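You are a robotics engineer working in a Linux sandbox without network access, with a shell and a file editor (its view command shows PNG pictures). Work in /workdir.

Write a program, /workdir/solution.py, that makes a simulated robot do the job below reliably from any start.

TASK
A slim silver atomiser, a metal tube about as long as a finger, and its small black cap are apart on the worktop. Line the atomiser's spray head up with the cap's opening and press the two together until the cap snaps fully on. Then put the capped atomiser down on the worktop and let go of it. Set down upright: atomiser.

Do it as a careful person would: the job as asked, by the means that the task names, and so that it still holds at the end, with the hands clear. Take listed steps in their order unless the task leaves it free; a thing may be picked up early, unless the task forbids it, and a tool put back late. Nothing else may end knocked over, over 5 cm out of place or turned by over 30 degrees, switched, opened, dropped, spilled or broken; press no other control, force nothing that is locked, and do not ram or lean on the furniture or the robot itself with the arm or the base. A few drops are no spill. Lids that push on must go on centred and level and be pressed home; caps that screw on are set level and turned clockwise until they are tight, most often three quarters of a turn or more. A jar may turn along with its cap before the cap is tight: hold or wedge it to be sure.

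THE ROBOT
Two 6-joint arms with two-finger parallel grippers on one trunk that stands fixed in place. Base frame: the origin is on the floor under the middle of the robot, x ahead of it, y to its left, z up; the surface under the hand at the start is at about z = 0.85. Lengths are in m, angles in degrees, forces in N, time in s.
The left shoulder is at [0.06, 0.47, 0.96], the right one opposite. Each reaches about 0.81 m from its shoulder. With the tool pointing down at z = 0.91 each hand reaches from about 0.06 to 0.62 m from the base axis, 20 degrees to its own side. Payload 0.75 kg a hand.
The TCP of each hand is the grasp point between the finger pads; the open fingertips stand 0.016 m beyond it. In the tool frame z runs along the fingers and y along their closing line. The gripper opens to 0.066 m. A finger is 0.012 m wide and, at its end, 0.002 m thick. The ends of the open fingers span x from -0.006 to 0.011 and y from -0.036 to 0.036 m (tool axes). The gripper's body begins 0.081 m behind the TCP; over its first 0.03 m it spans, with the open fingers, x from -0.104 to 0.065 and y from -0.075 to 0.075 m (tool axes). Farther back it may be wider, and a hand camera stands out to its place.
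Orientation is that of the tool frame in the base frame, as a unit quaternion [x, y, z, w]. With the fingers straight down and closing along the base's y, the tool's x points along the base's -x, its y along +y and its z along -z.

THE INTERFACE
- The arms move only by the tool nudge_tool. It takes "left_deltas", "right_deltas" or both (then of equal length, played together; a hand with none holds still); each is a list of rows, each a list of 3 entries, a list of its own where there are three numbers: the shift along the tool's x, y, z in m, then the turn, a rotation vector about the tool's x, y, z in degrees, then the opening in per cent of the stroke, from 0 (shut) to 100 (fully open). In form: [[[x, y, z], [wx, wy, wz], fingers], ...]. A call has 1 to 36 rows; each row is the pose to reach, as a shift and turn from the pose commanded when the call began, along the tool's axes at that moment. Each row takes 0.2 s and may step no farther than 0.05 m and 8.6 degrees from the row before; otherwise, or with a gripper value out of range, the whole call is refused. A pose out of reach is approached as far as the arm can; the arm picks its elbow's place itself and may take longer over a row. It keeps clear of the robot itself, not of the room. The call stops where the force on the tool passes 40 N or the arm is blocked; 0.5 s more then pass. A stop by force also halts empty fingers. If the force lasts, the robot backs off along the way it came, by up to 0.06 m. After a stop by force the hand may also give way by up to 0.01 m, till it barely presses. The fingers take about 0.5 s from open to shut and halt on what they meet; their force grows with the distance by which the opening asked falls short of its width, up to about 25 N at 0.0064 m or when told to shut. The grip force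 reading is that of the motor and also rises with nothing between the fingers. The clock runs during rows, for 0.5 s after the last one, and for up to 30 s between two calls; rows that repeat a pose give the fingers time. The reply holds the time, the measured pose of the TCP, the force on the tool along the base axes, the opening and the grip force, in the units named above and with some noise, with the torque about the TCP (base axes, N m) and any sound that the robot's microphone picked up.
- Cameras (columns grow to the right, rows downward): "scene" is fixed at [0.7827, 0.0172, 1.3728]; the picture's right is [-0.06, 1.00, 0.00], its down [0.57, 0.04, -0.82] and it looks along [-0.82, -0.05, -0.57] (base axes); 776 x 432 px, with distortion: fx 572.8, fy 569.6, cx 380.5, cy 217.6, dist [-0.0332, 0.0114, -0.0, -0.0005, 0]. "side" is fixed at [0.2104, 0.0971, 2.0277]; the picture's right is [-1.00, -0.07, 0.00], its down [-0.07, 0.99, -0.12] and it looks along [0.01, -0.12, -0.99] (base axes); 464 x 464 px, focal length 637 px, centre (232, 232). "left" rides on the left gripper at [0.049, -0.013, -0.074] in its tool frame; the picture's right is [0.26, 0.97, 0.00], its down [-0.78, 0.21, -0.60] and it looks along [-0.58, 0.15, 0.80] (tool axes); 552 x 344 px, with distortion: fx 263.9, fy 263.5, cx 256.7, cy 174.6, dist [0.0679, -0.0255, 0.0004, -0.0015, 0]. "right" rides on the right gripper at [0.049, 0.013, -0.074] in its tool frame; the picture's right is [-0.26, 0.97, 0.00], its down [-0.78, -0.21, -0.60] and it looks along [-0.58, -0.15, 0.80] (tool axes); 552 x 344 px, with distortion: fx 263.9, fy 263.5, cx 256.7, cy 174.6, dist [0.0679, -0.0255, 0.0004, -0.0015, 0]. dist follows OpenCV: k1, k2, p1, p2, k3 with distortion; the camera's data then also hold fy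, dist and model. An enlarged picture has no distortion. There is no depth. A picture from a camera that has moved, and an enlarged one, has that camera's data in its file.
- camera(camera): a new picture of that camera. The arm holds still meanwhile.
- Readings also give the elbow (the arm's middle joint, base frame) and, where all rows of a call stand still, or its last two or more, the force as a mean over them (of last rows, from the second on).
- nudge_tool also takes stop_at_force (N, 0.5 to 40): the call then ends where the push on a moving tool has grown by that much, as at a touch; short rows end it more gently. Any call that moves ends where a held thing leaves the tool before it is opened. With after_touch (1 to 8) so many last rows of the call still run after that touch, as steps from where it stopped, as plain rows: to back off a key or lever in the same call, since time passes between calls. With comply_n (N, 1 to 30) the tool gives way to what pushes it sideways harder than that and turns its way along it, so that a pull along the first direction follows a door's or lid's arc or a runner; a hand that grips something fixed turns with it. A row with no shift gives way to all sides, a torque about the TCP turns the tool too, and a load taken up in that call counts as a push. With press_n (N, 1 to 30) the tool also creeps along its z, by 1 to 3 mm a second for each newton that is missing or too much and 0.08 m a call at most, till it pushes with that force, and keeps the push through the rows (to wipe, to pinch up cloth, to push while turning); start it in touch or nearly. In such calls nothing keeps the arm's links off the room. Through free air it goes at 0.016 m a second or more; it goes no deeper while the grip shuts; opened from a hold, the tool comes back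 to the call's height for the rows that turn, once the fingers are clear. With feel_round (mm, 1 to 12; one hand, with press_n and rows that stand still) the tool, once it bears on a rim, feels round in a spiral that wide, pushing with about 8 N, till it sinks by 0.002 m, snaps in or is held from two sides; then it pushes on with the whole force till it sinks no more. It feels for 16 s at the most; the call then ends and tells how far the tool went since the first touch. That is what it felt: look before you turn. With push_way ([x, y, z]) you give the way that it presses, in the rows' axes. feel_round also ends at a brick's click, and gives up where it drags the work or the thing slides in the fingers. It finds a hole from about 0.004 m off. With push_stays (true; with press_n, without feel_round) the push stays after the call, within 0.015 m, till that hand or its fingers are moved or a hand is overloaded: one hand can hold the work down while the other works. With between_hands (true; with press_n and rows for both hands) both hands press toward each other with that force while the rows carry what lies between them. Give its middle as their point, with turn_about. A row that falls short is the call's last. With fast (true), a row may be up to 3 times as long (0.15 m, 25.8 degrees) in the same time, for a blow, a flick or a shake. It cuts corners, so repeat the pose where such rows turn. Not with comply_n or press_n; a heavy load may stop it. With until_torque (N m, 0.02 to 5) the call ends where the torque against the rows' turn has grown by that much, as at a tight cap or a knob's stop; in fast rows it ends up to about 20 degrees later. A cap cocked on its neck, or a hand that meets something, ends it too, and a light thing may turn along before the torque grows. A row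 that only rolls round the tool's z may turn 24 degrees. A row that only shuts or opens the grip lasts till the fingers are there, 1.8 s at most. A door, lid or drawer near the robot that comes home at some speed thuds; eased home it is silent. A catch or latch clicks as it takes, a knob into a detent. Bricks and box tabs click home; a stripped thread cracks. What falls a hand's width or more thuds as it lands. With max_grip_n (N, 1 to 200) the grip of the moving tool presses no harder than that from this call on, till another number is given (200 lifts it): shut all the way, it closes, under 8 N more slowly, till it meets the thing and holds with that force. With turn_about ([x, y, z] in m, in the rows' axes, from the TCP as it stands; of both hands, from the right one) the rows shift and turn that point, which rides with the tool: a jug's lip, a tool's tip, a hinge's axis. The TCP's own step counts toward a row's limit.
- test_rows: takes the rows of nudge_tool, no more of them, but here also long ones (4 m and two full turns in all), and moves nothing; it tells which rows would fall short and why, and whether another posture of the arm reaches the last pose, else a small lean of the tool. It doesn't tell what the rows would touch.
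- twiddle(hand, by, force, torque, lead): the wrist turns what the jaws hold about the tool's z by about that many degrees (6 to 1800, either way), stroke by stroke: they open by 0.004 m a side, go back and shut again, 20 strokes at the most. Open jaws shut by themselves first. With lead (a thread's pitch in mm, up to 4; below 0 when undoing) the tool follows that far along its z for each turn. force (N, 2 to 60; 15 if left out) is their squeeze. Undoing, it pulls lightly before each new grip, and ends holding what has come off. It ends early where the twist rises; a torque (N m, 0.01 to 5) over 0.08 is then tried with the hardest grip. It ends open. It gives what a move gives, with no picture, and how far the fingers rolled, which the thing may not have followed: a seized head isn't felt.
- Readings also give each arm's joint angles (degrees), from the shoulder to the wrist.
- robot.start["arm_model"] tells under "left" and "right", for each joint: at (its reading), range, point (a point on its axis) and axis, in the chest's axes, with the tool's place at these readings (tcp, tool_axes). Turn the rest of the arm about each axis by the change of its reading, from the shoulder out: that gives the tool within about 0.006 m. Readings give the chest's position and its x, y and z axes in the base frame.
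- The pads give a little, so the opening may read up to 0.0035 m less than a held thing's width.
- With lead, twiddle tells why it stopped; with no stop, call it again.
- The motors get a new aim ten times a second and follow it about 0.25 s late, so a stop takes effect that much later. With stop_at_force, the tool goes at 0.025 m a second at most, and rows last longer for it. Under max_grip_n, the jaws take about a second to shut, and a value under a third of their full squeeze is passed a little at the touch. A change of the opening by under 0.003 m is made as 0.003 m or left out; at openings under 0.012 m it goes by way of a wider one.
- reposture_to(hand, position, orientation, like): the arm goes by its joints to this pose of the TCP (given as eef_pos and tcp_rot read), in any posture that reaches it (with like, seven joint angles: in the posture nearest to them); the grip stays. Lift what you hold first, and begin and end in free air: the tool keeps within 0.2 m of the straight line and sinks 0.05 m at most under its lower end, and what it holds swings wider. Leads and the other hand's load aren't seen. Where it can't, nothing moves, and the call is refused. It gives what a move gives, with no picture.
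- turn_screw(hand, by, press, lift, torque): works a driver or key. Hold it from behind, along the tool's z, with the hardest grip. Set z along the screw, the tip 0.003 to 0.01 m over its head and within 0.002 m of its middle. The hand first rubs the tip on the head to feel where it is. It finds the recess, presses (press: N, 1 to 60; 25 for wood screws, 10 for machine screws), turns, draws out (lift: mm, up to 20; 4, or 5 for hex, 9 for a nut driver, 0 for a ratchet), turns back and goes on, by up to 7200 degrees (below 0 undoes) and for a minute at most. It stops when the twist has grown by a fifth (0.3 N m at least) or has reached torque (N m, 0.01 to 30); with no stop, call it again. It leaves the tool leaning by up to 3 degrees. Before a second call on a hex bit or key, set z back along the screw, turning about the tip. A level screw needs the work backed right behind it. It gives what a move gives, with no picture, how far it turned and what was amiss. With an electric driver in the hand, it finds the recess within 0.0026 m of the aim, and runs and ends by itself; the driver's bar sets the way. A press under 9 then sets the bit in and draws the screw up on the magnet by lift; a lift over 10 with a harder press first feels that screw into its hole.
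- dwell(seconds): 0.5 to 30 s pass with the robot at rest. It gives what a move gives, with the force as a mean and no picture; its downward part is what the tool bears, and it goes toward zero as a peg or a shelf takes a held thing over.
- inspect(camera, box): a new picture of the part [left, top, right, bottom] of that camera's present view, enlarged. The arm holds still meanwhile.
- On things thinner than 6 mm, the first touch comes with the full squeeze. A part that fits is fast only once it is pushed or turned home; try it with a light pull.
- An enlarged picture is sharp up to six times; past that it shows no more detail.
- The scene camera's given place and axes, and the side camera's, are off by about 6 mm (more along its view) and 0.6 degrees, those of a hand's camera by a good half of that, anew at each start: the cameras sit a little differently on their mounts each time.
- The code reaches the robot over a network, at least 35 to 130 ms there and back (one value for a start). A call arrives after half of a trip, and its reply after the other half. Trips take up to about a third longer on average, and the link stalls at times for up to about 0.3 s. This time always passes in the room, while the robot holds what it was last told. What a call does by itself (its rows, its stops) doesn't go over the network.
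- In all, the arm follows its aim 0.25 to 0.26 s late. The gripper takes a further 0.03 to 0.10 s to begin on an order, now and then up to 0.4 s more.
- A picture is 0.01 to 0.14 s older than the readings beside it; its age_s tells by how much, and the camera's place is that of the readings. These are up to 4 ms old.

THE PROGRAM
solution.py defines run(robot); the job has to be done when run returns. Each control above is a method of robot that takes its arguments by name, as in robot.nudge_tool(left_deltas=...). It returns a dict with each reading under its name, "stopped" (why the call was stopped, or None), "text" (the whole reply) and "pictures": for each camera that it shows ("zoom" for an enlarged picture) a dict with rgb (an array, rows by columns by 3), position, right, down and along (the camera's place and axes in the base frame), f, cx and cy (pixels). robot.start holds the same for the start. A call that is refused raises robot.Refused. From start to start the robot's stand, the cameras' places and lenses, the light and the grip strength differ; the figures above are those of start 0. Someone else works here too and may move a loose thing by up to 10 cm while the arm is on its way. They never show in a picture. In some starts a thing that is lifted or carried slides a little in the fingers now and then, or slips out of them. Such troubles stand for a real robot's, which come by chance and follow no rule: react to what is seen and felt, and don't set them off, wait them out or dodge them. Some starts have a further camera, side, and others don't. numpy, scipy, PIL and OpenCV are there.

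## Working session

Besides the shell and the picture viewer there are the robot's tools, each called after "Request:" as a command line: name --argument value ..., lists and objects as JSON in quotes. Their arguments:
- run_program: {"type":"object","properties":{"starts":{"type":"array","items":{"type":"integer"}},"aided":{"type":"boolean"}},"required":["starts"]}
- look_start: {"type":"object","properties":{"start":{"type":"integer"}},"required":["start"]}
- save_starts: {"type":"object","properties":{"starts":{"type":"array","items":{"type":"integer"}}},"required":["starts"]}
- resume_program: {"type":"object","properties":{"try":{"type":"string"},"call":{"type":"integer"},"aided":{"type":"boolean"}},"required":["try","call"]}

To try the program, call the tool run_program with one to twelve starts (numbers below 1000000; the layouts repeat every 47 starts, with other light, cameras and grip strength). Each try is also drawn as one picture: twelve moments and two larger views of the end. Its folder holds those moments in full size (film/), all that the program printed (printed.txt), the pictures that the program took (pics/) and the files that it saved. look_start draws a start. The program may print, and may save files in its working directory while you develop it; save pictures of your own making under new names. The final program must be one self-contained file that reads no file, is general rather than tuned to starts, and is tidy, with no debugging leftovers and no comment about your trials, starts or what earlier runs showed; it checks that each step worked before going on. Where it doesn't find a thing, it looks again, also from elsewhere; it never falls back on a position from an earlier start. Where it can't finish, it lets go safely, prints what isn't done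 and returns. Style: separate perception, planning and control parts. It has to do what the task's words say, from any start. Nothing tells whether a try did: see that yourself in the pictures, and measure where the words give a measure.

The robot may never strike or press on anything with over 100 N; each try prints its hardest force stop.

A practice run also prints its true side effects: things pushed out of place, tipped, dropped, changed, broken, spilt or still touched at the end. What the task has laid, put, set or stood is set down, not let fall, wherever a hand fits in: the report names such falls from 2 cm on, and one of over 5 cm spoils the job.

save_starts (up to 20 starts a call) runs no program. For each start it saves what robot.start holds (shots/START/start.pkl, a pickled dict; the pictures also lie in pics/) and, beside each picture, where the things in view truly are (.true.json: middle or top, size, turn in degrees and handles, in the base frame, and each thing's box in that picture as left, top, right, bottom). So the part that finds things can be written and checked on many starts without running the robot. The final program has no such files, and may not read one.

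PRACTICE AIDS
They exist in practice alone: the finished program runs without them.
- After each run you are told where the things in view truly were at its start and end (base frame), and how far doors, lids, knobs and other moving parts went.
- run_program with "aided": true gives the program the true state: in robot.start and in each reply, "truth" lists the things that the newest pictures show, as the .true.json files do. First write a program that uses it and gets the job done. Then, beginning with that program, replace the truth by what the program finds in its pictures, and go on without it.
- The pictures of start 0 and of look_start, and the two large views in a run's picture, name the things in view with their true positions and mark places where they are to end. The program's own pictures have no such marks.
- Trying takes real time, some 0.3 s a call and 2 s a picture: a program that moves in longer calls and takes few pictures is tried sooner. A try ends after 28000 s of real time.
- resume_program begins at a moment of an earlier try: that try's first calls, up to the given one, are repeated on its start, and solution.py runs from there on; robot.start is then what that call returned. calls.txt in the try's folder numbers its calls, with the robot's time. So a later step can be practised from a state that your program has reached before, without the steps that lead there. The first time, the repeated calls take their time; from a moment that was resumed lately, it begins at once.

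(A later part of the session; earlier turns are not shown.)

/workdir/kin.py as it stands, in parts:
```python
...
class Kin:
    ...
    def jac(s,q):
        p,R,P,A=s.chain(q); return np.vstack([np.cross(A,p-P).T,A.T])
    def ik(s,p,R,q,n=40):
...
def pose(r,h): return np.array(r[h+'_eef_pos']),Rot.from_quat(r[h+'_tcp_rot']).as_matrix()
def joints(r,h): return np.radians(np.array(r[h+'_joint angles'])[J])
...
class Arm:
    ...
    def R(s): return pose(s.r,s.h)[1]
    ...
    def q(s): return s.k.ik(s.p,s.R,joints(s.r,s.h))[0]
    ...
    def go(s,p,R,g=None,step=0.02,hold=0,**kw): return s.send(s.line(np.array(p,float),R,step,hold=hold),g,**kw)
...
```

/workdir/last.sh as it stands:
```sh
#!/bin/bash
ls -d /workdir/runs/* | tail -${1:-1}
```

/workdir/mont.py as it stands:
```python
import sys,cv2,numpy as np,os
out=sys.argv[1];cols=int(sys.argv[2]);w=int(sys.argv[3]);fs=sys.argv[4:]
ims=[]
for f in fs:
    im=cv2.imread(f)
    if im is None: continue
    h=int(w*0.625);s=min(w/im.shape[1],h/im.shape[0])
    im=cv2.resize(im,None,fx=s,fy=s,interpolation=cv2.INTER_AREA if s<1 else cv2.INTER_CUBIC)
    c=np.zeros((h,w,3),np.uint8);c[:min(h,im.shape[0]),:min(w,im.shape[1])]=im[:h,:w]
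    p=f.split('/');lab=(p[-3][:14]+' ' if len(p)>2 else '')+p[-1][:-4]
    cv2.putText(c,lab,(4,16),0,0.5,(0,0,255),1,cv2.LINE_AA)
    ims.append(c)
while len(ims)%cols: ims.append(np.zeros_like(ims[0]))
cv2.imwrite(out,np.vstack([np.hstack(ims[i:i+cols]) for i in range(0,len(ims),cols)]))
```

Request:
resume_program --try "007_start0" --call 55 --aided true

```text
start 0: the program ran to its end; ended at 66 s after 7 calls; force stops 0; side effects: atomiser is still touched; atomiser/cap is still touched; picture: runs/009_start0/film.png
truly, at the start (base frame, m): atomiser middle [0.317, -0.1, 0.858], turned -90.0 degrees; worktop top [0.58, -0.22, 0.85], turned -90.0 degrees; atomiser cap middle [0.35, 0.03, 0.862], turned -90.0 degrees; cereal bowl middle [0.56, 0.17, 0.884], turned -90.0 degrees; kitchen scale tare button middle [0.504, -0.305, 0.869], slid to -0.0 (shut 0.0, open 0.002); slice of bread middle [0.579, -0.03, 0.863]; side plate middle [0.58, -0.03, 0.86], turned -90.0 degrees; sponge middle [0.53, 0.33, 0.866]; kitchen scale middle [0.59, -0.25, 0.859], turned -90.0 degrees
truly, at the end (base frame, m): atomiser middle [0.346, -0.033, 0.893], turned 138.0 degrees; worktop top [0.58, -0.22, 0.85], turned -90.0 degrees; atomiser cap middle [0.345, -0.032, 0.95], turned -87.0 degrees; slice of bread middle [0.579, -0.03, 0.863]; side plate middle [0.58, -0.03, 0.86], turned -90.0 degrees; top right drawer middle [0.442, -0.218, 0.689], slid to 0.0 (shut 0.0, open 0.4); cereal bowl middle [0.56, 0.17, 0.884], turned -90.0 degrees; kitchen scale tare button middle [0.504, -0.305, 0.869], slid to -0.0 (shut 0.0, open 0.002); kitchen scale middle [0.59, -0.25, 0.859], turned -90.0 degrees; tea bag middle [0.722, -0.05, 0.854], turned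 -84.0 degrees; dish brush middle [0.685, 0.19, 0.87], turned -87.0 degrees; sponge middle [0.53, 0.33, 0.866]; tumbler middle [0.515, -0.44, 0.896], turned -90.0 degrees
truly, parts that move: kitchen scale tare button slides from 0 (shut) to 2 (open) mm: -0 at the start, -0 to -0 on the way, -0 at the end; top right drawer slides from 0 (shut) to 400 (open) mm: 0 at the start, 0 to 0 on the way, 0 at the end

up t 64.8 p [ 0.3444 -0.0275  0.9549] cmd-p [ 1.  -0.6  4.7] F [-2.7, 2.9, -4.8] w 0.0145 24.6 q [62. 22. 89. -8. 31. 12.] []
up t 65.7 p [ 0.344  -0.0273  0.9556] cmd-p [ 1.4 -0.8  9. ] F [-4.1, 6.3, -7.2] w 0.0145 25.3 q [62. 22. 88. -8. 32. 12.] []
   truth [('atomiser', [0.346, -0.033, 0.893], 138.0, 4), ('atomiser cap', [0.345, -0.032, 0.95], -87.0, 4)]
```

```bash
cd /workdir; D=$(./last.sh); python3 mont.py m.png 2 900 $(ls $D/pics/*zoom.png | tail -n 4)
```

```text
(no output)
```

View /workdir/m.png

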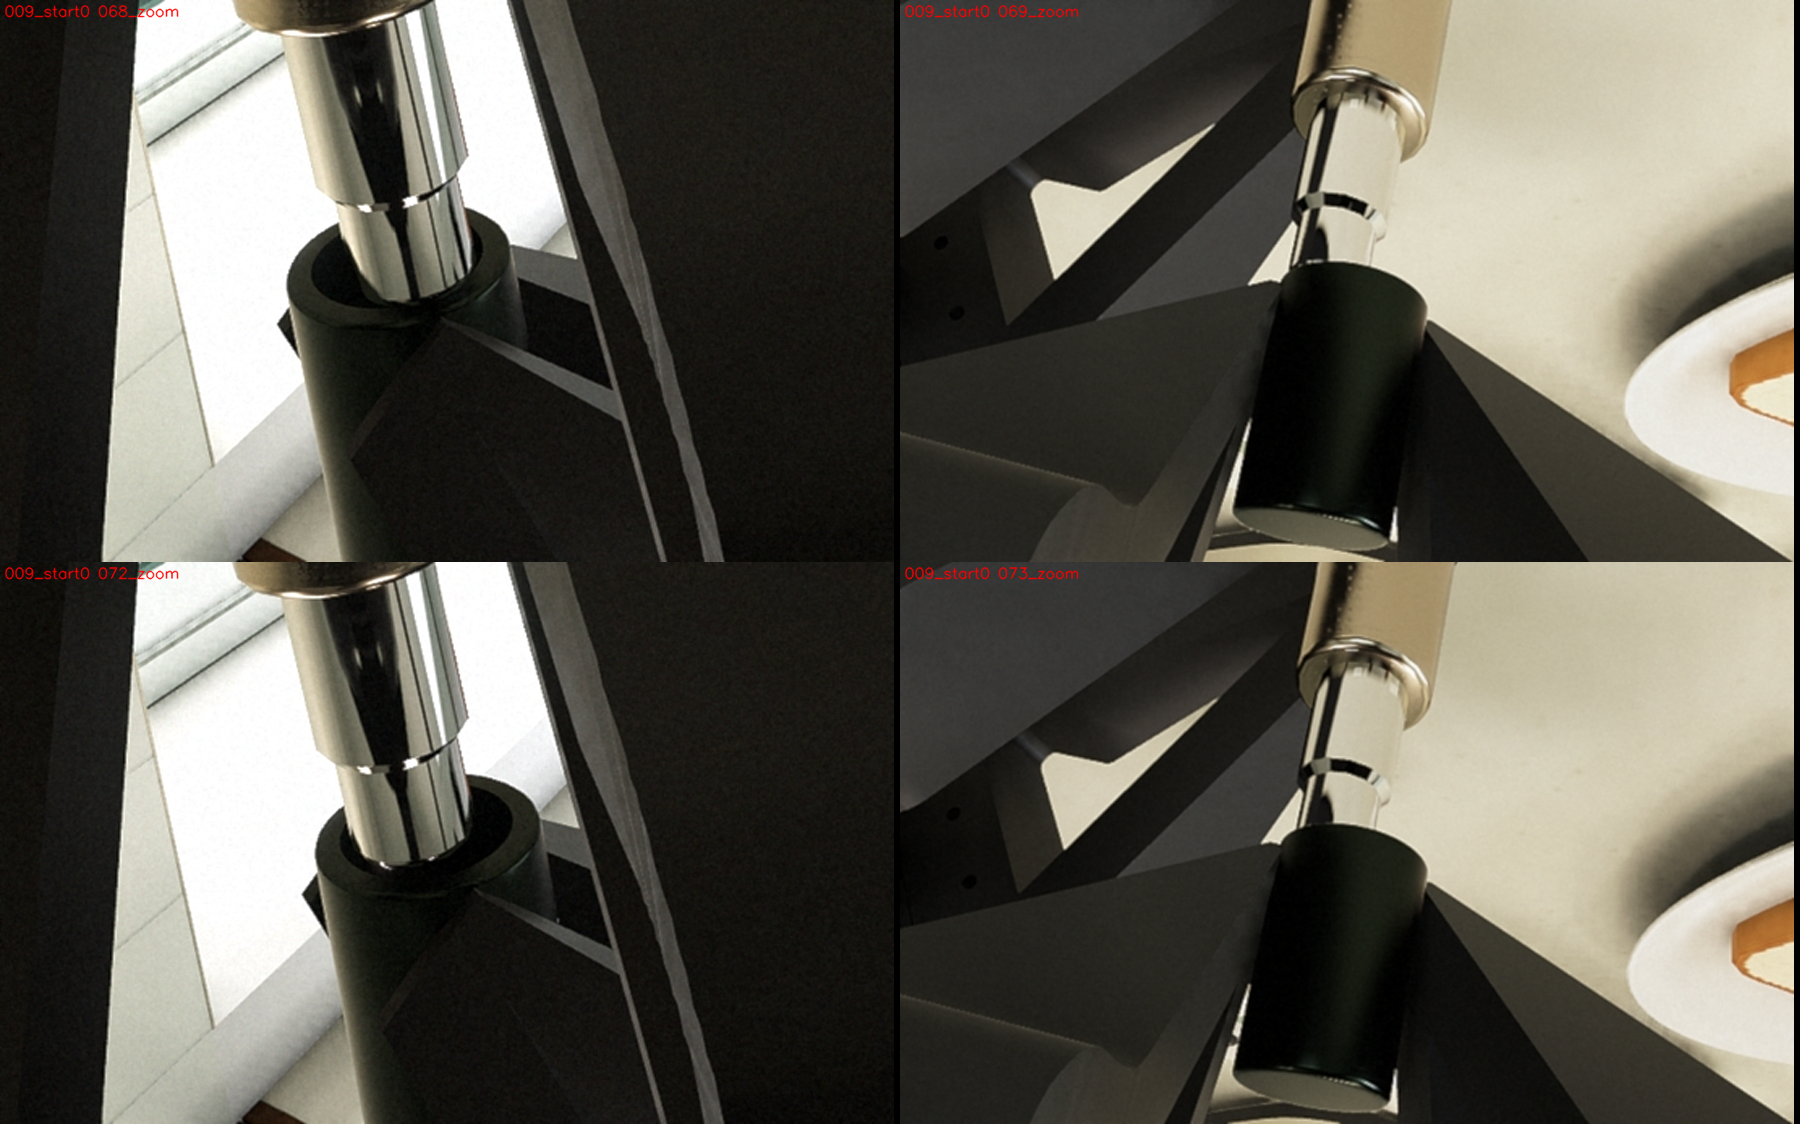

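```bash
cd /workdir; cat > e2.py <<'E'
from kin import *
d=pickle.load(open('shots/0/start.pkl','rb'));k=Kin(d,'left')
log=pickle.load(open('runs/008_start0/log.pkl','rb'))
E=[];Tq=[]
for l in log:
    r=l['r'];q=k.ik(*pose(r,'left'),joints(r,'left'))[0];qc=k.ik(l['cp'],l['cR'],q)[0]
    tau=k.jac(q).T@np.r_[r['left_ft_force'],r['left_wrist_torque']]
    E.append(q-qc);Tq.append(tau)
E=np.array(E);Tq=np.array(Tq)
for i in range(0,len(E),2): print(np.round(np.degrees(E[i]),2),np.round(Tq[i],2))
for j in range(6):
    a=np.polyfit(E[:,j],Tq[:,j],1);print(j,a,np.std(Tq[:,j]-np.polyval(a,E[:,j])))
E
python3 e2.py
```

```text
[-0.   -0.24 -0.21  0.14  0.29 -0.14] [ 0.06 -1.06 -1.85 -0.02 -0.61  0.03]
[ 0.03 -0.65 -0.4  -0.14  0.25  0.05] [ 0.1  -3.02 -4.2  -0.11 -1.58  0.02]
[ 0.   -1.03 -0.69  0.05  0.31 -0.25] [ 0.29 -5.01 -4.74 -0.13 -1.51 -0.03]
[ 0.02 -1.46 -0.83 -0.13  0.   -0.  ] [-0.09 -6.61 -6.03 -0.21 -1.94  0.01]
[ 0.02 -1.97 -0.89 -0.25 -0.14  0.08] [ 0.18 -7.57 -6.76 -0.2  -2.19  0.  ]
[ 0.02 -2.42 -1.07 -0.37 -0.22  0.15] [ 0.49 -9.88 -8.2  -0.22 -2.64 -0.02]
[-0.02 -2.75 -1.32  0.03 -0.18 -0.33] [  0.04 -11.11  -9.42  -0.23  -3.11   0.08]
[-0.   -3.13 -1.3  -0.1  -0.57 -0.36] [  0.29 -12.15 -10.11  -0.26  -3.33   0.03]
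[ 0.06 -1.64 -1.18  0.14 -0.1  -0.56] [ 0.8  -6.89 -7.04 -0.15 -2.54 -0.02]
[ 0.06 -2.03 -1.19 -0.1  -0.26 -0.37] [-0.08 -8.14 -7.37 -0.23 -2.48  0.02]
[-0.01 -2.49 -1.22  0.11 -0.3  -0.47] [  0.38 -10.15  -8.69  -0.18  -2.94   0.06]
0 [-63.172    0.2032] 0.2651155393383582
1 [215.988   -0.5956] 0.35144836719259687
2 [356.2328  -0.7335] 0.6622530959563381
3 [ 7.5353 -0.1657] 0.07133031180658614
4 [142.9557  -2.083 ] 0.31247402011182346
5 [0.5645 0.0244] 0.03043910134002848
```

```bash
mkdir -p /workdir/src; cd /workdir; cat > src/p0_head.py <<'E'
"""Cap a slim atomiser with two hands and stand it upright on the worktop.

One hand takes the tube and holds it upright with its foot on the worktop. The other takes the cap,
centres it over the spray head under both hand cameras and presses it home. The capped tube is then
lifted, put down and let go. All lengths are in metres, all forces in newtons.
"""
from collections import namedtuple

import cv2
import numpy as np
from scipy.spatial.transform import Rotation

MM = 0.001
DEG = np.pi / 180
UP = np.array([0.0, 0.0, 1.0])
TABLE_Z = 0.85

# The parts as stacks of cylinders (radius, from, to) along their axes. The tube's axis runs from its
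# foot to its head, the cap's from its opening to its closed end.
RADIUS = 8 * MM
SHOULDER = 65 * MM
TUBE_LENGTH = 86 * MM
CAP_LENGTH = 25 * MM
BORE = 6.2 * MM
Shape = namedtuple("Shape", "name sections black")
TUBE = Shape("atomiser", ((RADIUS, 0, SHOULDER), (5.7 * MM, SHOULDER, 77.5 * MM), (4.8 * MM, 77.5 * MM, TUBE_LENGTH)), False)
CAP = Shape("cap", ((RADIUS, 0, CAP_LENGTH),), True)
CAPPED = Shape("capped atomiser", ((RADIUS, 0, SHOULDER), (RADIUS, SHOULDER, SHOULDER + CAP_LENGTH)), False)


# ======================================================================================= geometry

def unit(v):
    return np.asarray(v, float) / np.linalg.norm(v, axis=-1, keepdims=True)


def level(v):
    """The horizontal part of a vector."""
    return np.array([v[0], v[1], 0.0])


def azimuth(v):
    return np.arctan2(v[1], v[0])


def heading(angle):
    return np.array([np.cos(angle), np.sin(angle), 0.0])


def angle_between(a, b):
    return np.arctan2(np.linalg.norm(np.cross(a, b)), np.dot(a, b))


def turn(rotvec):
    return cv2.Rodrigues(np.asarray(rotvec, float))[0]


def rotvec(matrix):
    return Rotation.from_matrix(matrix).as_rotvec()


def turn_onto(a, b):
    """The smallest rotation that takes direction a to direction b."""
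    normal = np.cross(a, b)
    return turn(normal / (np.linalg.norm(normal) + 1e-12) * angle_between(a, b))


class Frame(namedtuple("Frame", "p R")):
    """A place and the matrix of its axes."""

    def __matmul__(self, other):
        if isinstance(other, Part):
            return other._replace(foot=self.p + self.R @ other.foot, axis=self.R @ other.axis)
        return Frame(self.p + self.R @ other.p, self.R @ other.R)

    def inverse(self):
        return Frame(-self.R.T @ self.p, self.R.T)

    def shifted(self, by):
        return Frame(self.p + by, self.R)

    def turned(self, rotation, about):
        return Frame(about + rotation @ (self.p - about), rotation @ self.R)


class Part(namedtuple("Part", "shape foot axis score", defaults=(0.0,))):
    """A shape in a pose, and how well a picture bore that out (0 to 1)."""

    @property
    def length(self):
        return self.shape.sections[-1][2]

    @property
    def middle(self):
        return self.at(self.length / 2)

    @property
    def standing(self):
        return abs(self.axis[2]) > 0.7

    def at(self, height):
        return self.foot + height * self.axis
E
cat > src/p1_fit.py <<'E'


# ===================================================================================== perception

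class View:
    """A picture with its camera."""

    def __init__(self, picture, frame=None):
        self.rgb = np.ascontiguousarray(picture["rgb"])
        self.frame = frame or self.given_frame(picture)
        self.focal = np.array([picture["f"], picture.get("fy", picture["f"])], float)
        self.centre = np.array([picture["cx"], picture["cy"]], float)
        self.dist = [float(k) for k in picture.get("dist", [0] * 5)]
        self.size = np.array(self.rgb.shape[1::-1])

    @staticmethod
    def given_frame(picture):
        axes = np.array([picture["right"], picture["down"], picture["along"]], float).T
        return Frame(np.array(picture["position"], float), Rotation.from_matrix(axes).as_matrix())

    def pixels(self, x, y, z):
        """Columns and rows of points given in the camera's frame."""
        z = np.maximum(z, 0.005)
        x, y = x / z, y / z
        if any(self.dist):
            k1, k2, p1, p2 = self.dist[:4]
            r2 = np.minimum(x * x + y * y, 2.0)
            scale = 1 + r2 * (k1 + k2 * r2) + 2 * (p1 * y + p2 * x)
            x, y = x * scale + p2 * r2, y * scale + p1 * r2
        return x * float(self.focal[0]) + float(self.centre[0]), y * float(self.focal[1]) + float(self.centre[1])

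    def project(self, points):
        local = (np.asarray(points) - self.frame.p) @ self.frame.R
        return np.stack(self.pixels(local[..., 0], local[..., 1], local[..., 2]), axis=-1)

    def shows(self, points, margin=0):
        uv = self.project(points)
        ahead = (np.asarray(points) - self.frame.p) @ self.frame.R[:, 2] > 0.01
        return ahead & np.all((uv >= margin) & (uv <= self.size - 1 - margin), axis=-1)

    def scale_at(self, point):
        """Pixels per metre."""
        return self.focal[0] / max((point - self.frame.p) @ self.frame.R[:, 2], 0.02)


class EdgeMap:
    """For each direction, how clearly a sharp edge with that normal runs through each pixel (0 to 1).

    Faint edges count almost as much as strong ones, soft shading does not count. With dark_inside,
    only edges count that get brighter along the normal.
    """

    BINS = 12

    def __init__(self, view, box, dark_inside):
        low = np.clip(np.floor(box[0]), 0, view.size - 16).astype(int)
        high = np.clip(np.ceil(box[1]), low + 16, view.size).astype(int)
        self.low = low
        image = view.rgb[low[1]:high[1], low[0]:high[0]].astype(np.float32)
        grey = image.mean(axis=2)
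        colour = np.dstack([grey, 0.5 * (image[..., 0] - image[..., 2])])
        along_normal, against_normal = [], []
        y, x = np.mgrid[-7:8, -7:8].astype(np.float32)
        for angle in np.arange(self.BINS) * np.pi / self.BINS:
            n, t = x * np.cos(angle) + y * np.sin(angle), y * np.cos(angle) - x * np.sin(angle)
            fine, wide = (n * np.exp(-0.5 * (n / s) ** 2 - 0.5 * (t / 2.8) ** 2) for s in (0.9, 2.2))
            fine, wide = (cv2.filter2D(colour, -1, k / np.sum(k * n), borderType=cv2.BORDER_REPLICATE) for k in (fine, wide))
            slope = np.hypot(fine[..., 0], fine[..., 1])
            sharp = np.maximum(slope - 0.8 * np.hypot(wide[..., 0], wide[..., 1]), 0)
            peak = cv2.dilate(sharp, ((np.abs(n) <= 2.1) & (np.abs(t) <= 0.71)).astype(np.uint8))
            floor = 0.35 + 5 * np.percentile(sharp, 65)
            strength = sharp ** 2 / (peak ** 2 + floor ** 2) * (0.75 + 0.25 * peak / (peak + 4))
            along_normal.append((strength, fine[..., 0] > 0, slope))
        strongest = np.max([slope for _, _, slope in along_normal], axis=0) + 1e-3
        planes = [(s * np.clip(slope / strongest * 2.2 - 0.6, 0, 1), rising) for s, rising, slope in along_normal]
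        if dark_inside:
            self.planes = [s * rising for s, rising in planes] + [s * ~rising for s, rising in planes]
        else:
            self.planes = [s for s, _ in planes]
        self.planes = [np.pad(plane.astype(np.float32), 1) for plane in self.planes]
        self.spread(0)

    def spread(self, pixels):
        """Widen the edges, so that a rough pose already feels them."""
        planes = self.planes
        if pixels:
            disc = cv2.getStructuringElement(cv2.MORPH_ELLIPSE, (2 * int(pixels / 2 + 0.5) + 1,) * 2)
            planes = [cv2.GaussianBlur(cv2.dilate(plane, disc), (0, 0), pixels / 2) for plane in planes]
            planes = [np.pad(plane[1:-1, 1:-1], 1) for plane in planes]
        self.stack = np.vstack(planes)

    def sample(self, u, v, normal):
        height, width = self.planes[0].shape
        index = np.rint(normal * (self.BINS / np.pi)).astype(np.int32) % len(self.planes)
        u = np.clip(u - float(self.low[0] - 1), 0, width - 1)
        v = np.clip(v - float(self.low[1] - 1), 0, height - 1) + index * height
        return cv2.remap(self.stack, u.astype(np.float32), v.astype(np.float32), cv2.INTER_LINEAR)


def search(edges, merit, dimensions, spreads, population=220, rounds=14):
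    """Differential evolution from a unit normal prior, on ever sharper edges. Returns the best vector."""
    rng = np.random.default_rng(0)
    pool = rng.normal(size=(population * 8, dimensions))

    def value_of(x):
        return merit(x) - 0.006 * np.sum(x * x, axis=1)

    for spread in spreads:
        edges.spread(spread)
        value = value_of(pool)
        keep = np.argsort(-value)[:population]
        pool, value = pool[keep], value[keep]
        for _ in range(rounds if spread else 2 * rounds):
            elite = pool[rng.choice(np.argsort(-value)[:population // (4 if spread else 10)], population)]
            step = rng.uniform(0.3, 0.9, (population, 1))
            trial = pool + step * (pool[rng.permutation(population)] - pool[rng.permutation(population)])
            trial += (elite - pool) * rng.uniform(0, 0.5 if spread else 1.0, (population, 1))
            trial_value = value_of(trial)
            better = trial_value > value
            pool[better], value[better] = trial[better], trial_value[better]
    return pool[np.argmax(value)]


def hidden_by(part, points, eye):
    """Which points the part covers, seen from the eye."""
    along = np.r_[np.arange(0.4, 12, 0.6), np.arange(12, 90, 2.5)] * MM
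    probes = points[:, None] + unit(eye - points)[:, None] * along[:, None] - part.foot
    height = probes @ part.axis
    radius = np.linalg.norm(probes - height[..., None] * part.axis, axis=-1)
    inside = [(radius < r - 0.15 * MM) & (height > z0 + 0.1 * MM) & (height < z1 - 0.1 * MM) for r, z0, z1 in part.shape.sections]
    return np.any(inside, axis=(0, 2))


class Outline:
    """Sample points on the visible edges of a part, tied to the side that faces the camera."""

    def __init__(self, view, part, covered=None):
        self.view = view
        eye_height = (view.frame.p - part.foot) @ part.axis
        sections = part.shape.sections
        rows = []
        for i, (r, z0, z1) in enumerate(sections):
            count = int(np.clip((z1 - z0) / (1.1 * MM), 6, 28))
            weight = 0.6 * np.sqrt((z1 - z0) / MM) * 4 / count
            for z in z0 + (np.arange(count) + 0.5) / count * (z1 - z0):
                rows += [(r, z, side, 0, side, weight) for side in (-1, 1)]
            for z, outward, neighbour in ((z0, -1, i - 1), (z1, 1, i + 1)):
                beyond = sections[neighbour][0] if 0 <= neighbour < len(sections) else 0
                if beyond > r or (beyond == r and outward < 0):
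                    continue
                face_seen = (eye_height - z) * outward > 0 and beyond < r
                for k in np.linspace(-0.85, 0.85, 11):
                    if face_seen:
                        rows.append((r, z, 2 + k, 1, outward, 0.6))
                    if not (face_seen and part.shape.black):
                        rows.append((r, z, k, 1, outward, 0.3 if face_seen else 0.6))
        self.rows = np.array(rows, np.float32)
        points = self.points(part)
        keep = view.shows(points, 3) & ~hidden_by(part, points, view.frame.p)
        if covered is not None:
            keep &= ~covered(points)
        self.share = self.rows[keep, 5].sum() / self.rows[:, 5].sum()
        self.rows = self.rows[keep]

    def _local(self, foot, axis):
        """Points, their tangents and outward directions in the camera's frame, each (3, poses, samples)."""
        camera = self.view.frame
        foot, axis = ((foot - camera.p) @ camera.R).astype(np.float32), (axis @ camera.R).astype(np.float32)
        toward = axis * np.sum(foot * axis, axis=1, keepdims=True) - foot
        distance = np.linalg.norm(toward, axis=1, keepdims=True)
        toward /= distance
        across = np.cross(axis, toward)
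        foot, axis, toward, across = (v.T[:, :, None] for v in (foot, axis, toward, across))
        r, z, k, on_arc, outward, _ = self.rows.T
        limb = np.arccos(np.minimum(r / distance, 0.95))
        angle = np.where(k > 1, np.float32(np.pi) + (k - 2) * (np.float32(np.pi) - limb), k * limb)
        cos, sin = np.cos(angle), np.sin(angle)
        radial = cos * toward + sin * across
        tangent = np.where(on_arc > 0, (cos * across - sin * toward) * np.where(k > 1, outward, -outward), axis * outward)
        return foot + z * axis + r * radial, tangent

    def points(self, part):
        local = self._local(part.foot[None], part.axis[None])[0][:, 0].T
        return self.view.frame.p + local @ self.view.frame.R.T

    def support(self, edges, foot, axis):
        """Per pose, the weighted share of the outline that lies on edges."""
        (x, y, z), (tx, ty, tz) = self._local(foot, axis)
        u, v = self.view.pixels(x, y, z)
        normal = np.arctan2(tx * z - x * tz, y * tz - ty * z)
        return edges.sample(u, v, normal) @ self.rows[:, 5] / self.rows[:, 5].sum()


def fit_part(view, guess, shift, lean, covered=None, pivot=None):
    """The pose near the guess whose outline fits the picture best.

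    shift holds up to three displacements, lean up to two changes of the axis; each is one standard
    deviation of the guess's error. covered tells which points other things hide. The part leans about
    the height pivot on its axis.
    """
    shift, lean = np.reshape(shift, (-1, 3)), np.reshape(lean, (-1, 3))
    pivot = guess.length / 2 if pivot is None else pivot
    part = guess
    for narrowing in (1.0, 0.25):
        outline = Outline(view, part, covered)
        if outline.share < 0.15:
            return part._replace(score=0.0)
        start = part

        def poses(x):
            axis = unit(start.axis + narrowing * x[:, len(shift):] @ lean)
            return start.at(pivot) + narrowing * x[:, :len(shift)] @ shift - pivot * axis, axis

        if narrowing == 1.0:
            scale = view.scale_at(guess.at(pivot))
            reach = scale * (np.linalg.norm(shift, axis=1).max() + 0.3 * guess.length * np.linalg.norm(lean))
            pixels = view.project(outline.points(part))
            edges = EdgeMap(view, (pixels.min(axis=0) - 3 * reach - 12, pixels.max(axis=0) + 3 * reach + 12), guess.shape.black)
        widest = np.clip(narrowing * reach / 4, 1.5, 12)
        spreads = [s for s in (widest, widest / 2, widest / 4) if s > 1.2] + [0]
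        best = search(edges, lambda x: outline.support(edges, *poses(x)), len(shift) + len(lean), spreads)
        foot, axis = poses(best[None])
        part = Part(guess.shape, foot[0], axis[0], float(outline.support(edges, foot, axis)[0]))
    return part
E
cat > dev.py <<'E'
import json,glob,pickle,time,sys
exec(''.join(open(f).read() for f in sorted(glob.glob('/workdir/src/p*.py'))))
np.set_printoptions(precision=4,suppress=True,linewidth=200)
def loadpic(f):
    d=json.load(open(f[:-4]+'.json'));d['rgb']=cv2.imread(f)[...,::-1].copy();return d
def draw(view,parts,covered=None,S=2,img=None,crop=None):
    im=cv2.resize(view.rgb[...,::-1],None,fx=S,fy=S,interpolation=cv2.INTER_CUBIC) if img is None else img
    allp=[]
    for i,p in enumerate(parts):
        o=Outline(view,p,covered)
        if len(o.rows)==0: continue
        uv=view.project(o.points(p));allp.append(uv)
        for u in uv: cv2.circle(im,tuple(np.round(((u+.5)*S-.5)*16).astype(int).tolist()),20,[(0,0,255),(0,255,0),(255,0,0)][i%3],-1,cv2.LINE_AA,4)
    if crop and allp:
        a=np.vstack(allp)*S;c=(a.min(0)+a.max(0))/2;h=max((a.max(0)-a.min(0)).max()/2*1.15,30)
        M=np.array([[crop/(2*h),0,crop/2-c[0]*crop/(2*h)],[0,crop/(2*h),crop/2-c[1]*crop/(2*h)]])
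        im=cv2.warpAffine(im,M,(crop,crop),flags=cv2.INTER_AREA)
    return im
def label(im,t):
    for i,l in enumerate(t.split('\n')): cv2.putText(im,l,(3,14+15*i),0,0.45,(255,0,255),1,cv2.LINE_AA)
    return im
def sheet(ims,cols,f='/workdir/m.png'):
    H=max(i.shape[0] for i in ims);W=max(i.shape[1] for i in ims)
    ims=[np.pad(i,((0,H-i.shape[0]),(0,W-i.shape[1]),(0,0))) for i in ims]
    while len(ims)%cols: ims.append(np.zeros_like(ims[0]))
    cv2.imwrite(f,np.vstack([np.hstack(ims[i:i+cols]) for i in range(0,len(ims),cols)]))
E
cat > e3.py <<'E'
from dev import *
I=np.eye(3);ims=[]
A=Part(TUBE,np.array([0.36,-0.1,0.858]),np.array([-1.,0,0]));C=Part(CAP,np.array([0.35,0.03,0.85]),UP)
for f,g in [('004_start0/pics/001_zoom',A),('004_start0/pics/010_zoom',A),('006_start0/pics/006_right',A),('006_start0/pics/012_right',A),('004_start0/pics/002_zoom',C),('004_start0/pics/005_zoom',C),('007_start0/pics/026_left',C),('007_start0/pics/023_right',C)]:
    v=View(loadpic('runs/'+f+'.png'));t=time.time()
    p=fit_part(v,g,I*0.008,I[1:]*0.08 if g is A else I[:2]*0.08)
    print(f,p.middle,p.axis,round(p.score,2),round(time.time()-t,1))
    ims.append(label(draw(v,[p],S=3,crop=480),'%.2f'%p.score))
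sheet(ims,4)
E
python3 e3.py
```

```text
004_start0/pics/001_zoom [ 0.2989 -0.1089  0.8432] [-0.9999  0.0062  0.011 ] 0.48 0.5
004_start0/pics/010_zoom [ 0.3213 -0.1067  0.8589] [-0.9966  0.0593 -0.0567] 0.45 0.4
006_start0/pics/006_right [ 0.3165 -0.0971  0.8453] [-0.9931  0.063   0.0992] 0.52 0.2
006_start0/pics/012_right [ 0.3127 -0.0967  0.8514] [-0.9978  0.0659  0.0075] 0.44 0.3
004_start0/pics/002_zoom [0.3332 0.0259 0.8484] [-0.0173  0.0016  0.9998] 0.81 0.7
004_start0/pics/005_zoom [0.3536 0.0259 0.8568] [0.0176 0.0059 0.9998] 0.57 0.5
007_start0/pics/026_left [0.353  0.0242 0.8577] [0.0276 0.0596 0.9978] 0.84 0.1
007_start0/pics/023_right [0.3504 0.0363 0.8603] [ 0.0322 -0.056   0.9979] 0.86 0.1
```

View /workdir/m.png

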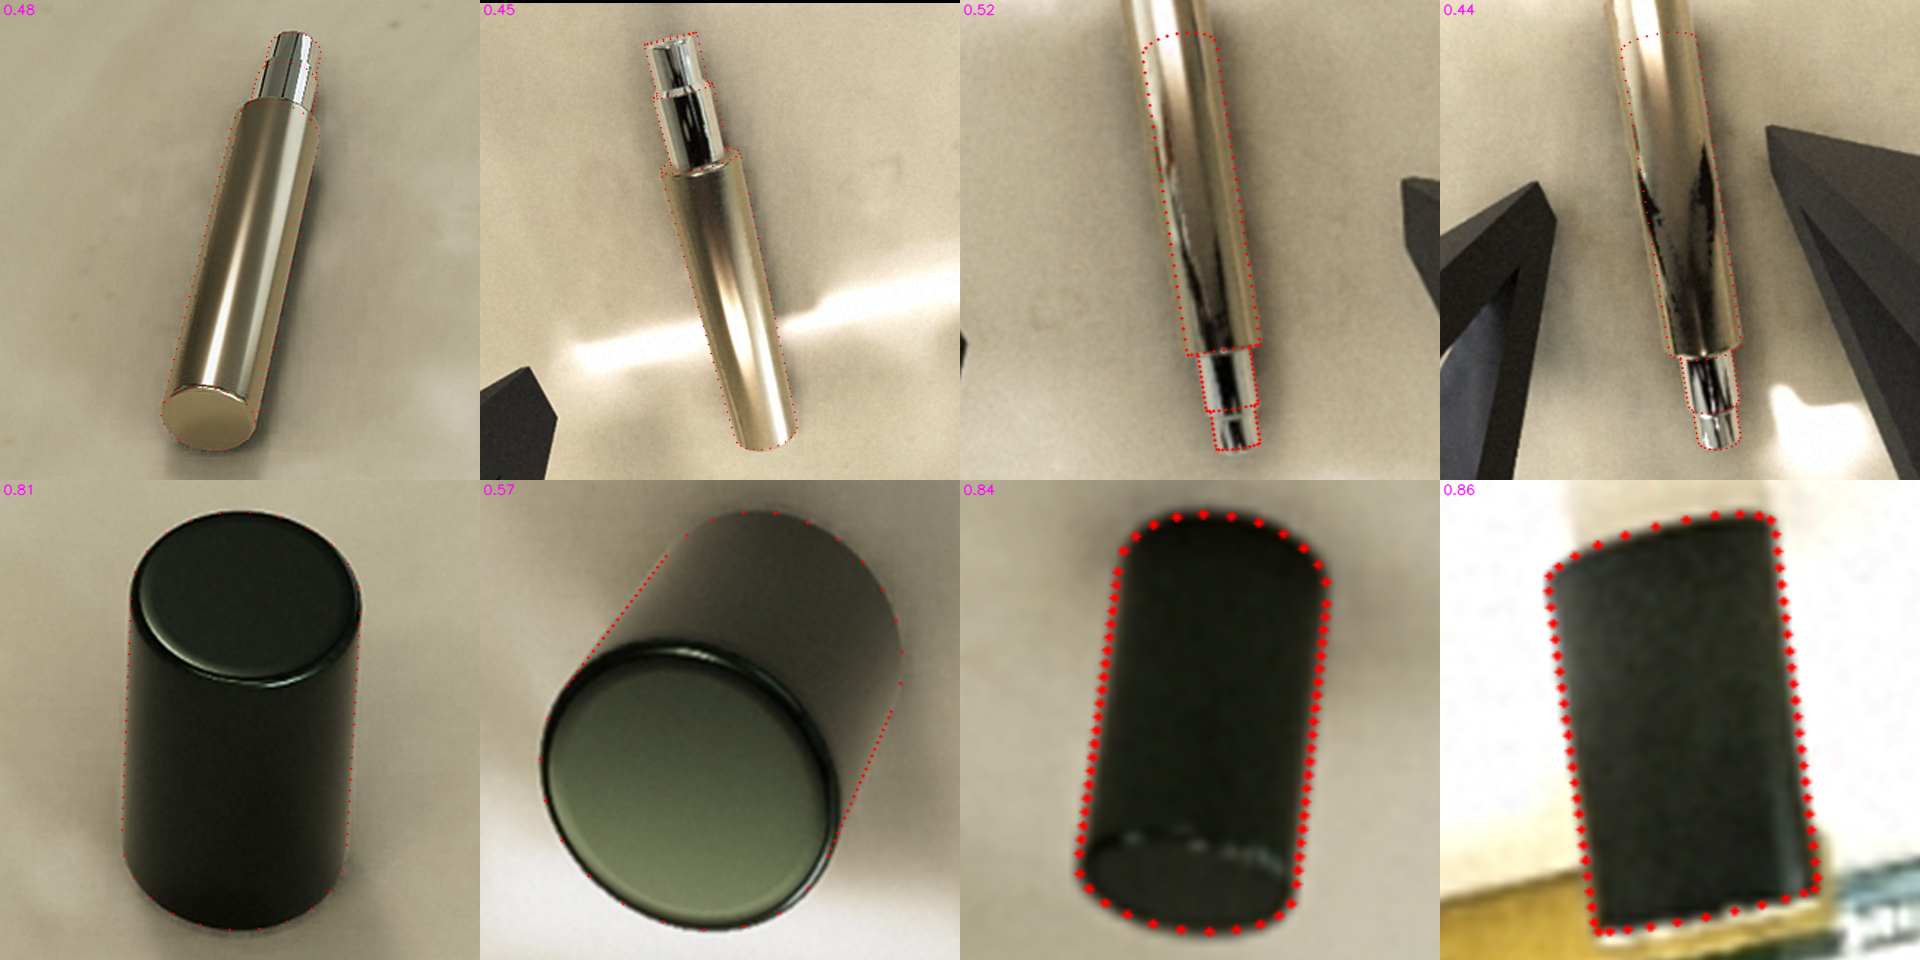

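```bash
cd /workdir; cat > e4.py <<'E'
from dev import *
I=np.eye(3)
def mk(d): return Shape('t',((d[0]*MM,0,d[1]*MM),(d[2]*MM,d[1]*MM,d[3]*MM),(d[4]*MM,d[3]*MM,86*MM)),False)
d=[7.7,65,5.5,77.5,4.6]
A=Part(mk(d),np.array([0.36,-0.1,0.858]),np.array([-1.,0,0]))
S=Part(mk(d),np.array([0.344,-0.036,0.901]),UP)
items=[('004_start0/pics/001_zoom',A),('004_start0/pics/010_zoom',A),('006_start0/pics/006_right',A),('006_start0/pics/010_right',A),('006_start0/pics/012_right',A),('006_start0/pics/030_zoom',S),('006_start0/pics/028_right',S)]
V=[View(loadpic('runs/'+f+'.png')) for f,g in items]
def perp(a):
    u=unit(np.cross(a,[0.3,1,0.1]));return np.array([u,np.cross(a,u)])
P=[fit_part(v,g,I*0.008,perp(g.axis)*0.08) for v,(f,g) in zip(V,items)]
for it in range(2):
  for k,step in enumerate([0.12,0.5,0.12,0.5,0.12]):
    res=[]
    for o in range(-2,3):
        e=list(d);e[k]+=o*step
        Q=[fit_part(v,p._replace(shape=mk(e)),np.vstack([I*0.001,(p.middle-v.frame.p)*0.02]),perp(p.axis)*0.02) for v,p in zip(V,P)]
        res.append((sum(q.score for q in Q),e,Q))
    print(k,[(round(r[1][k],2),round(r[0],2)) for r in res],flush=True)
    _,d,P=max(res,key=lambda r:r[0])
print(d)
for p in P: print(p.middle,p.axis,p.score)
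sheet([label(draw(v,[p],S=3,crop=480),'%.2f'%p.score) for v,p in zip(V,P)],4)
E
time python3 e4.py
```

```text
0 [(7.46, 3.2), (7.58, 3.24), (7.7, 3.24), (7.82, 3.22), (7.94, 3.16)]
1 [(64.0, 3.2), (64.5, 3.21), (65.0, 3.23), (65.5, 3.27), (66.0, 3.27)]
2 [(5.26, 3.2), (5.38, 3.25), (5.5, 3.28), (5.62, 3.26), (5.74, 3.15)]
3 [(76.5, 3.26), (77.0, 3.27), (77.5, 3.28), (78.0, 3.31), (78.5, 3.32)]
4 [(4.36, 3.31), (4.48, 3.32), (4.6, 3.32), (4.72, 3.22), (4.84, 3.2)]
0 [(7.34, 3.22), (7.46, 3.26), (7.58, 3.32), (7.7, 3.33), (7.82, 3.33)]
1 [(65.0, 3.26), (65.5, 3.31), (66.0, 3.33), (66.5, 3.3), (67.0, 3.27)]
2 [(5.26, 3.34), (5.38, 3.35), (5.5, 3.33), (5.62, 3.29), (5.74, 3.19)]
3 [(77.5, 3.28), (78.0, 3.32), (78.5, 3.36), (79.0, 3.35), (79.5, 3.3)]
4 [(4.24, 3.41), (4.36, 3.42), (4.48, 3.36), (4.6, 3.31), (4.72, 3.24)]
[7.7, 66.0, 5.38, 78.5, 4.359999999999999]
[ 0.3137 -0.105   0.8597] [-0.9998 -0.0048 -0.0197] 0.5567071437835693
[ 0.3212 -0.1068  0.8595] [-0.9965  0.0485 -0.0674] 0.5219877362251282
[ 0.318  -0.0979  0.8524] [-0.9924  0.0605  0.107 ] 0.49383366107940674
[ 0.3171 -0.0972  0.8548] [-0.9944  0.0567  0.089 ] 0.4730467200279236
[ 0.3215 -0.0979  0.8525] [-0.9979  0.0459  0.0449] 0.4977938234806061
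[ 0.3428 -0.0402  0.9458] [0.0779 0.0547 0.9955] 0.4323446750640869
[ 0.3471 -0.0311  0.9406] [0.0773 0.0793 0.9939] 0.4400688111782074
real	1m41.838s
user	1m40.832s
sys	0m1.624s
```

View /workdir/m.png

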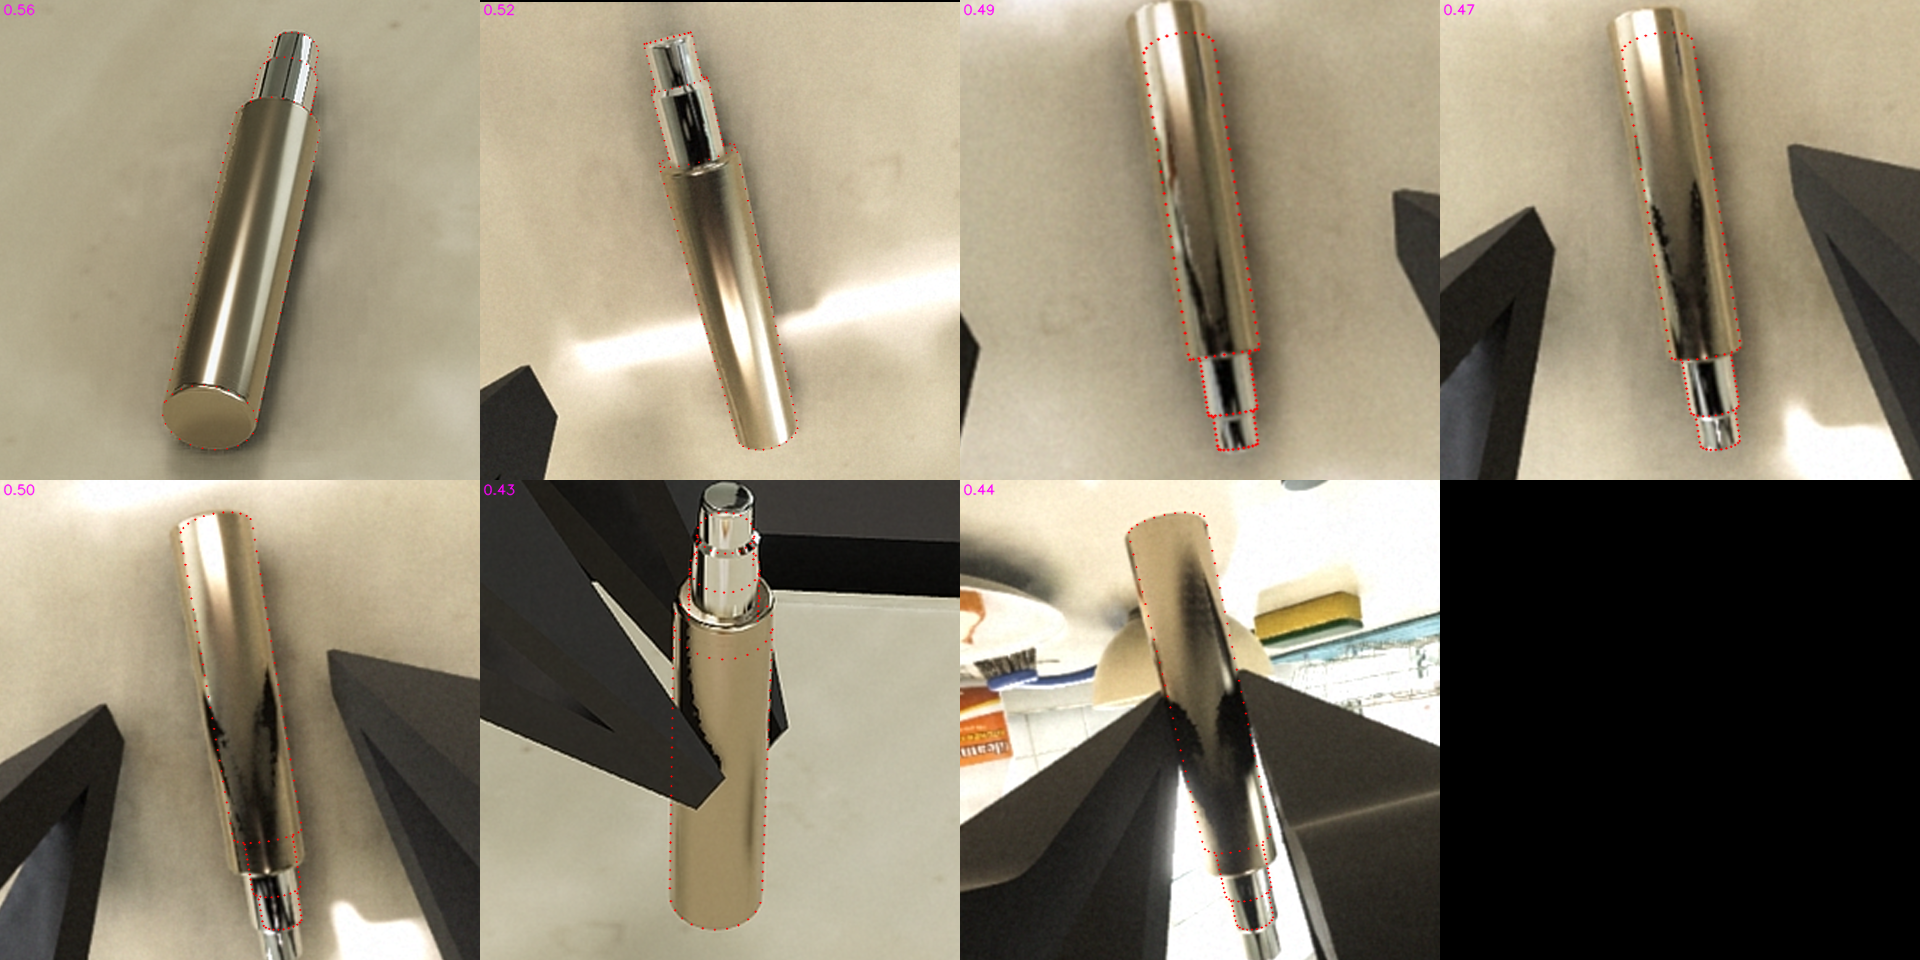

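```bash
cd /workdir; cat > e5.py <<'E'
from dev import *
ims=[]
for f,box in [('006_start0/pics/012_right',([200,20],[320,310])),('006_start0/pics/028_right',([180,20],[310,310])),('006_start0/pics/006_right',([200,10],[320,240])),('004_start0/pics/010_zoom',([180,10],[330,320]))]:
    v=View(loadpic('runs/'+f+'.png'));e=EdgeMap(v,box,False)
    m=np.max(e.planes,axis=0)[1:-1,1:-1]
    im=v.rgb[box[0][1]:box[1][1],box[0][0]:box[1][0],::-1]
    ims.append(cv2.resize(np.hstack([im,np.dstack([m*255]*3).astype(np.uint8)]),None,fx=2,fy=2,interpolation=cv2.INTER_CUBIC))
cv2.imwrite('m.png',np.hstack([np.pad(i,((0,620-i.shape[0]),(0,0),(0,0))) for i in ims]))
E
python3 e5.py
```

```text
(no output)
```

View /workdir/m.png

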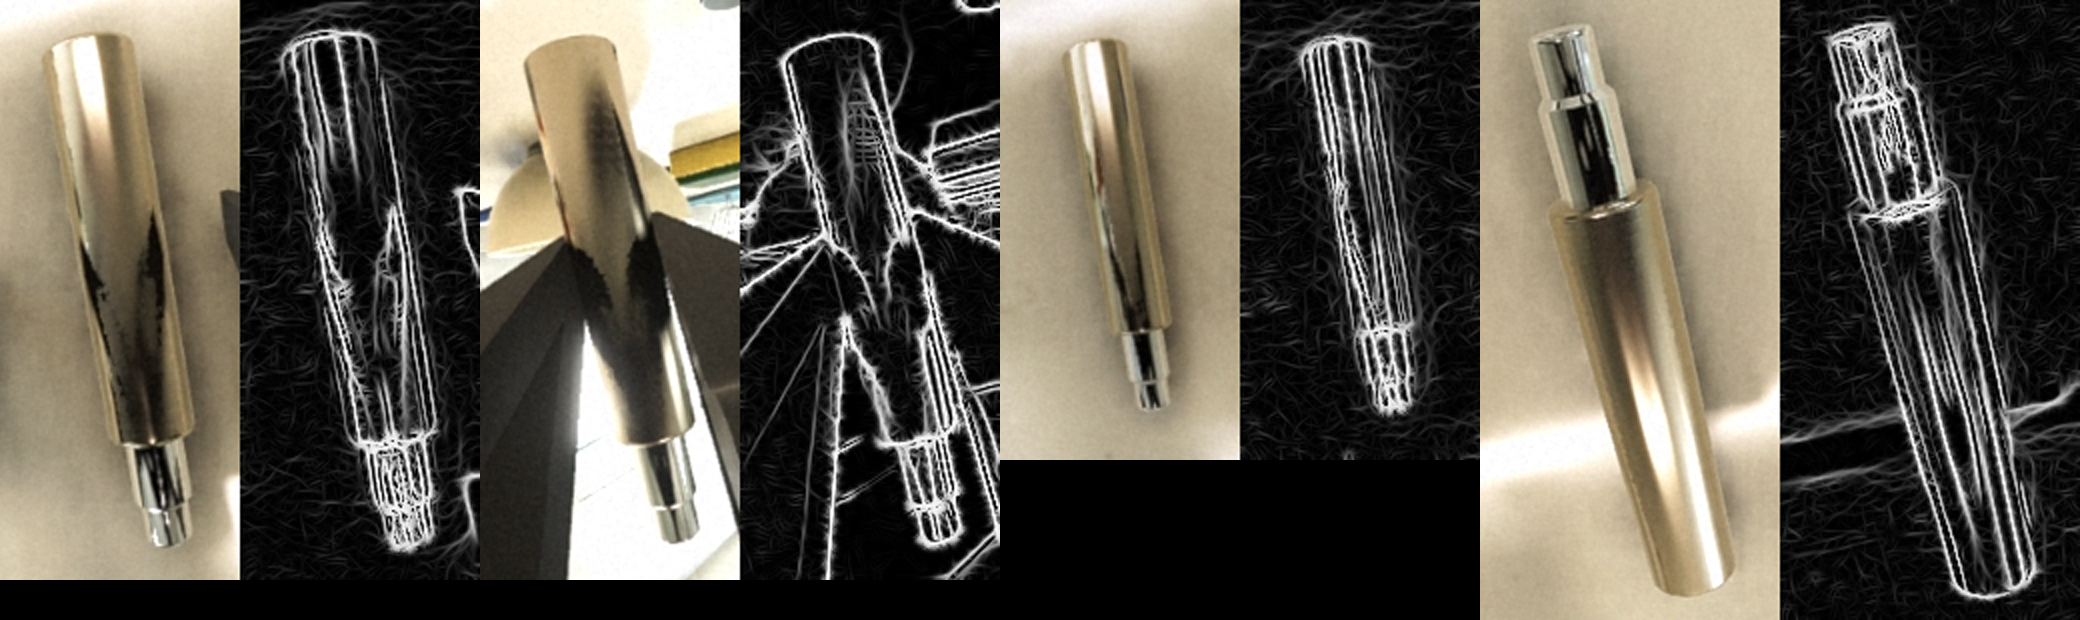

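```bash
cd /workdir; cat > e6.py <<'E'
from dev import *
ims=[]
for s,c in ((4,'right'),(8,'right')):
    im=cv2.imread(f'shots/{s}/pics/000_{c}.png')
    im=(255*(im/255.)**0.6).astype(np.uint8)
    for x0,y0 in ((90,120),(320,70)):
        ims.append(cv2.resize(im[y0:y0+110,x0:x0+110],None,fx=4,fy=4,interpolation=cv2.INTER_CUBIC))
sheet(ims,4)
E
python3 e6.py
```

```text
(no output)
```

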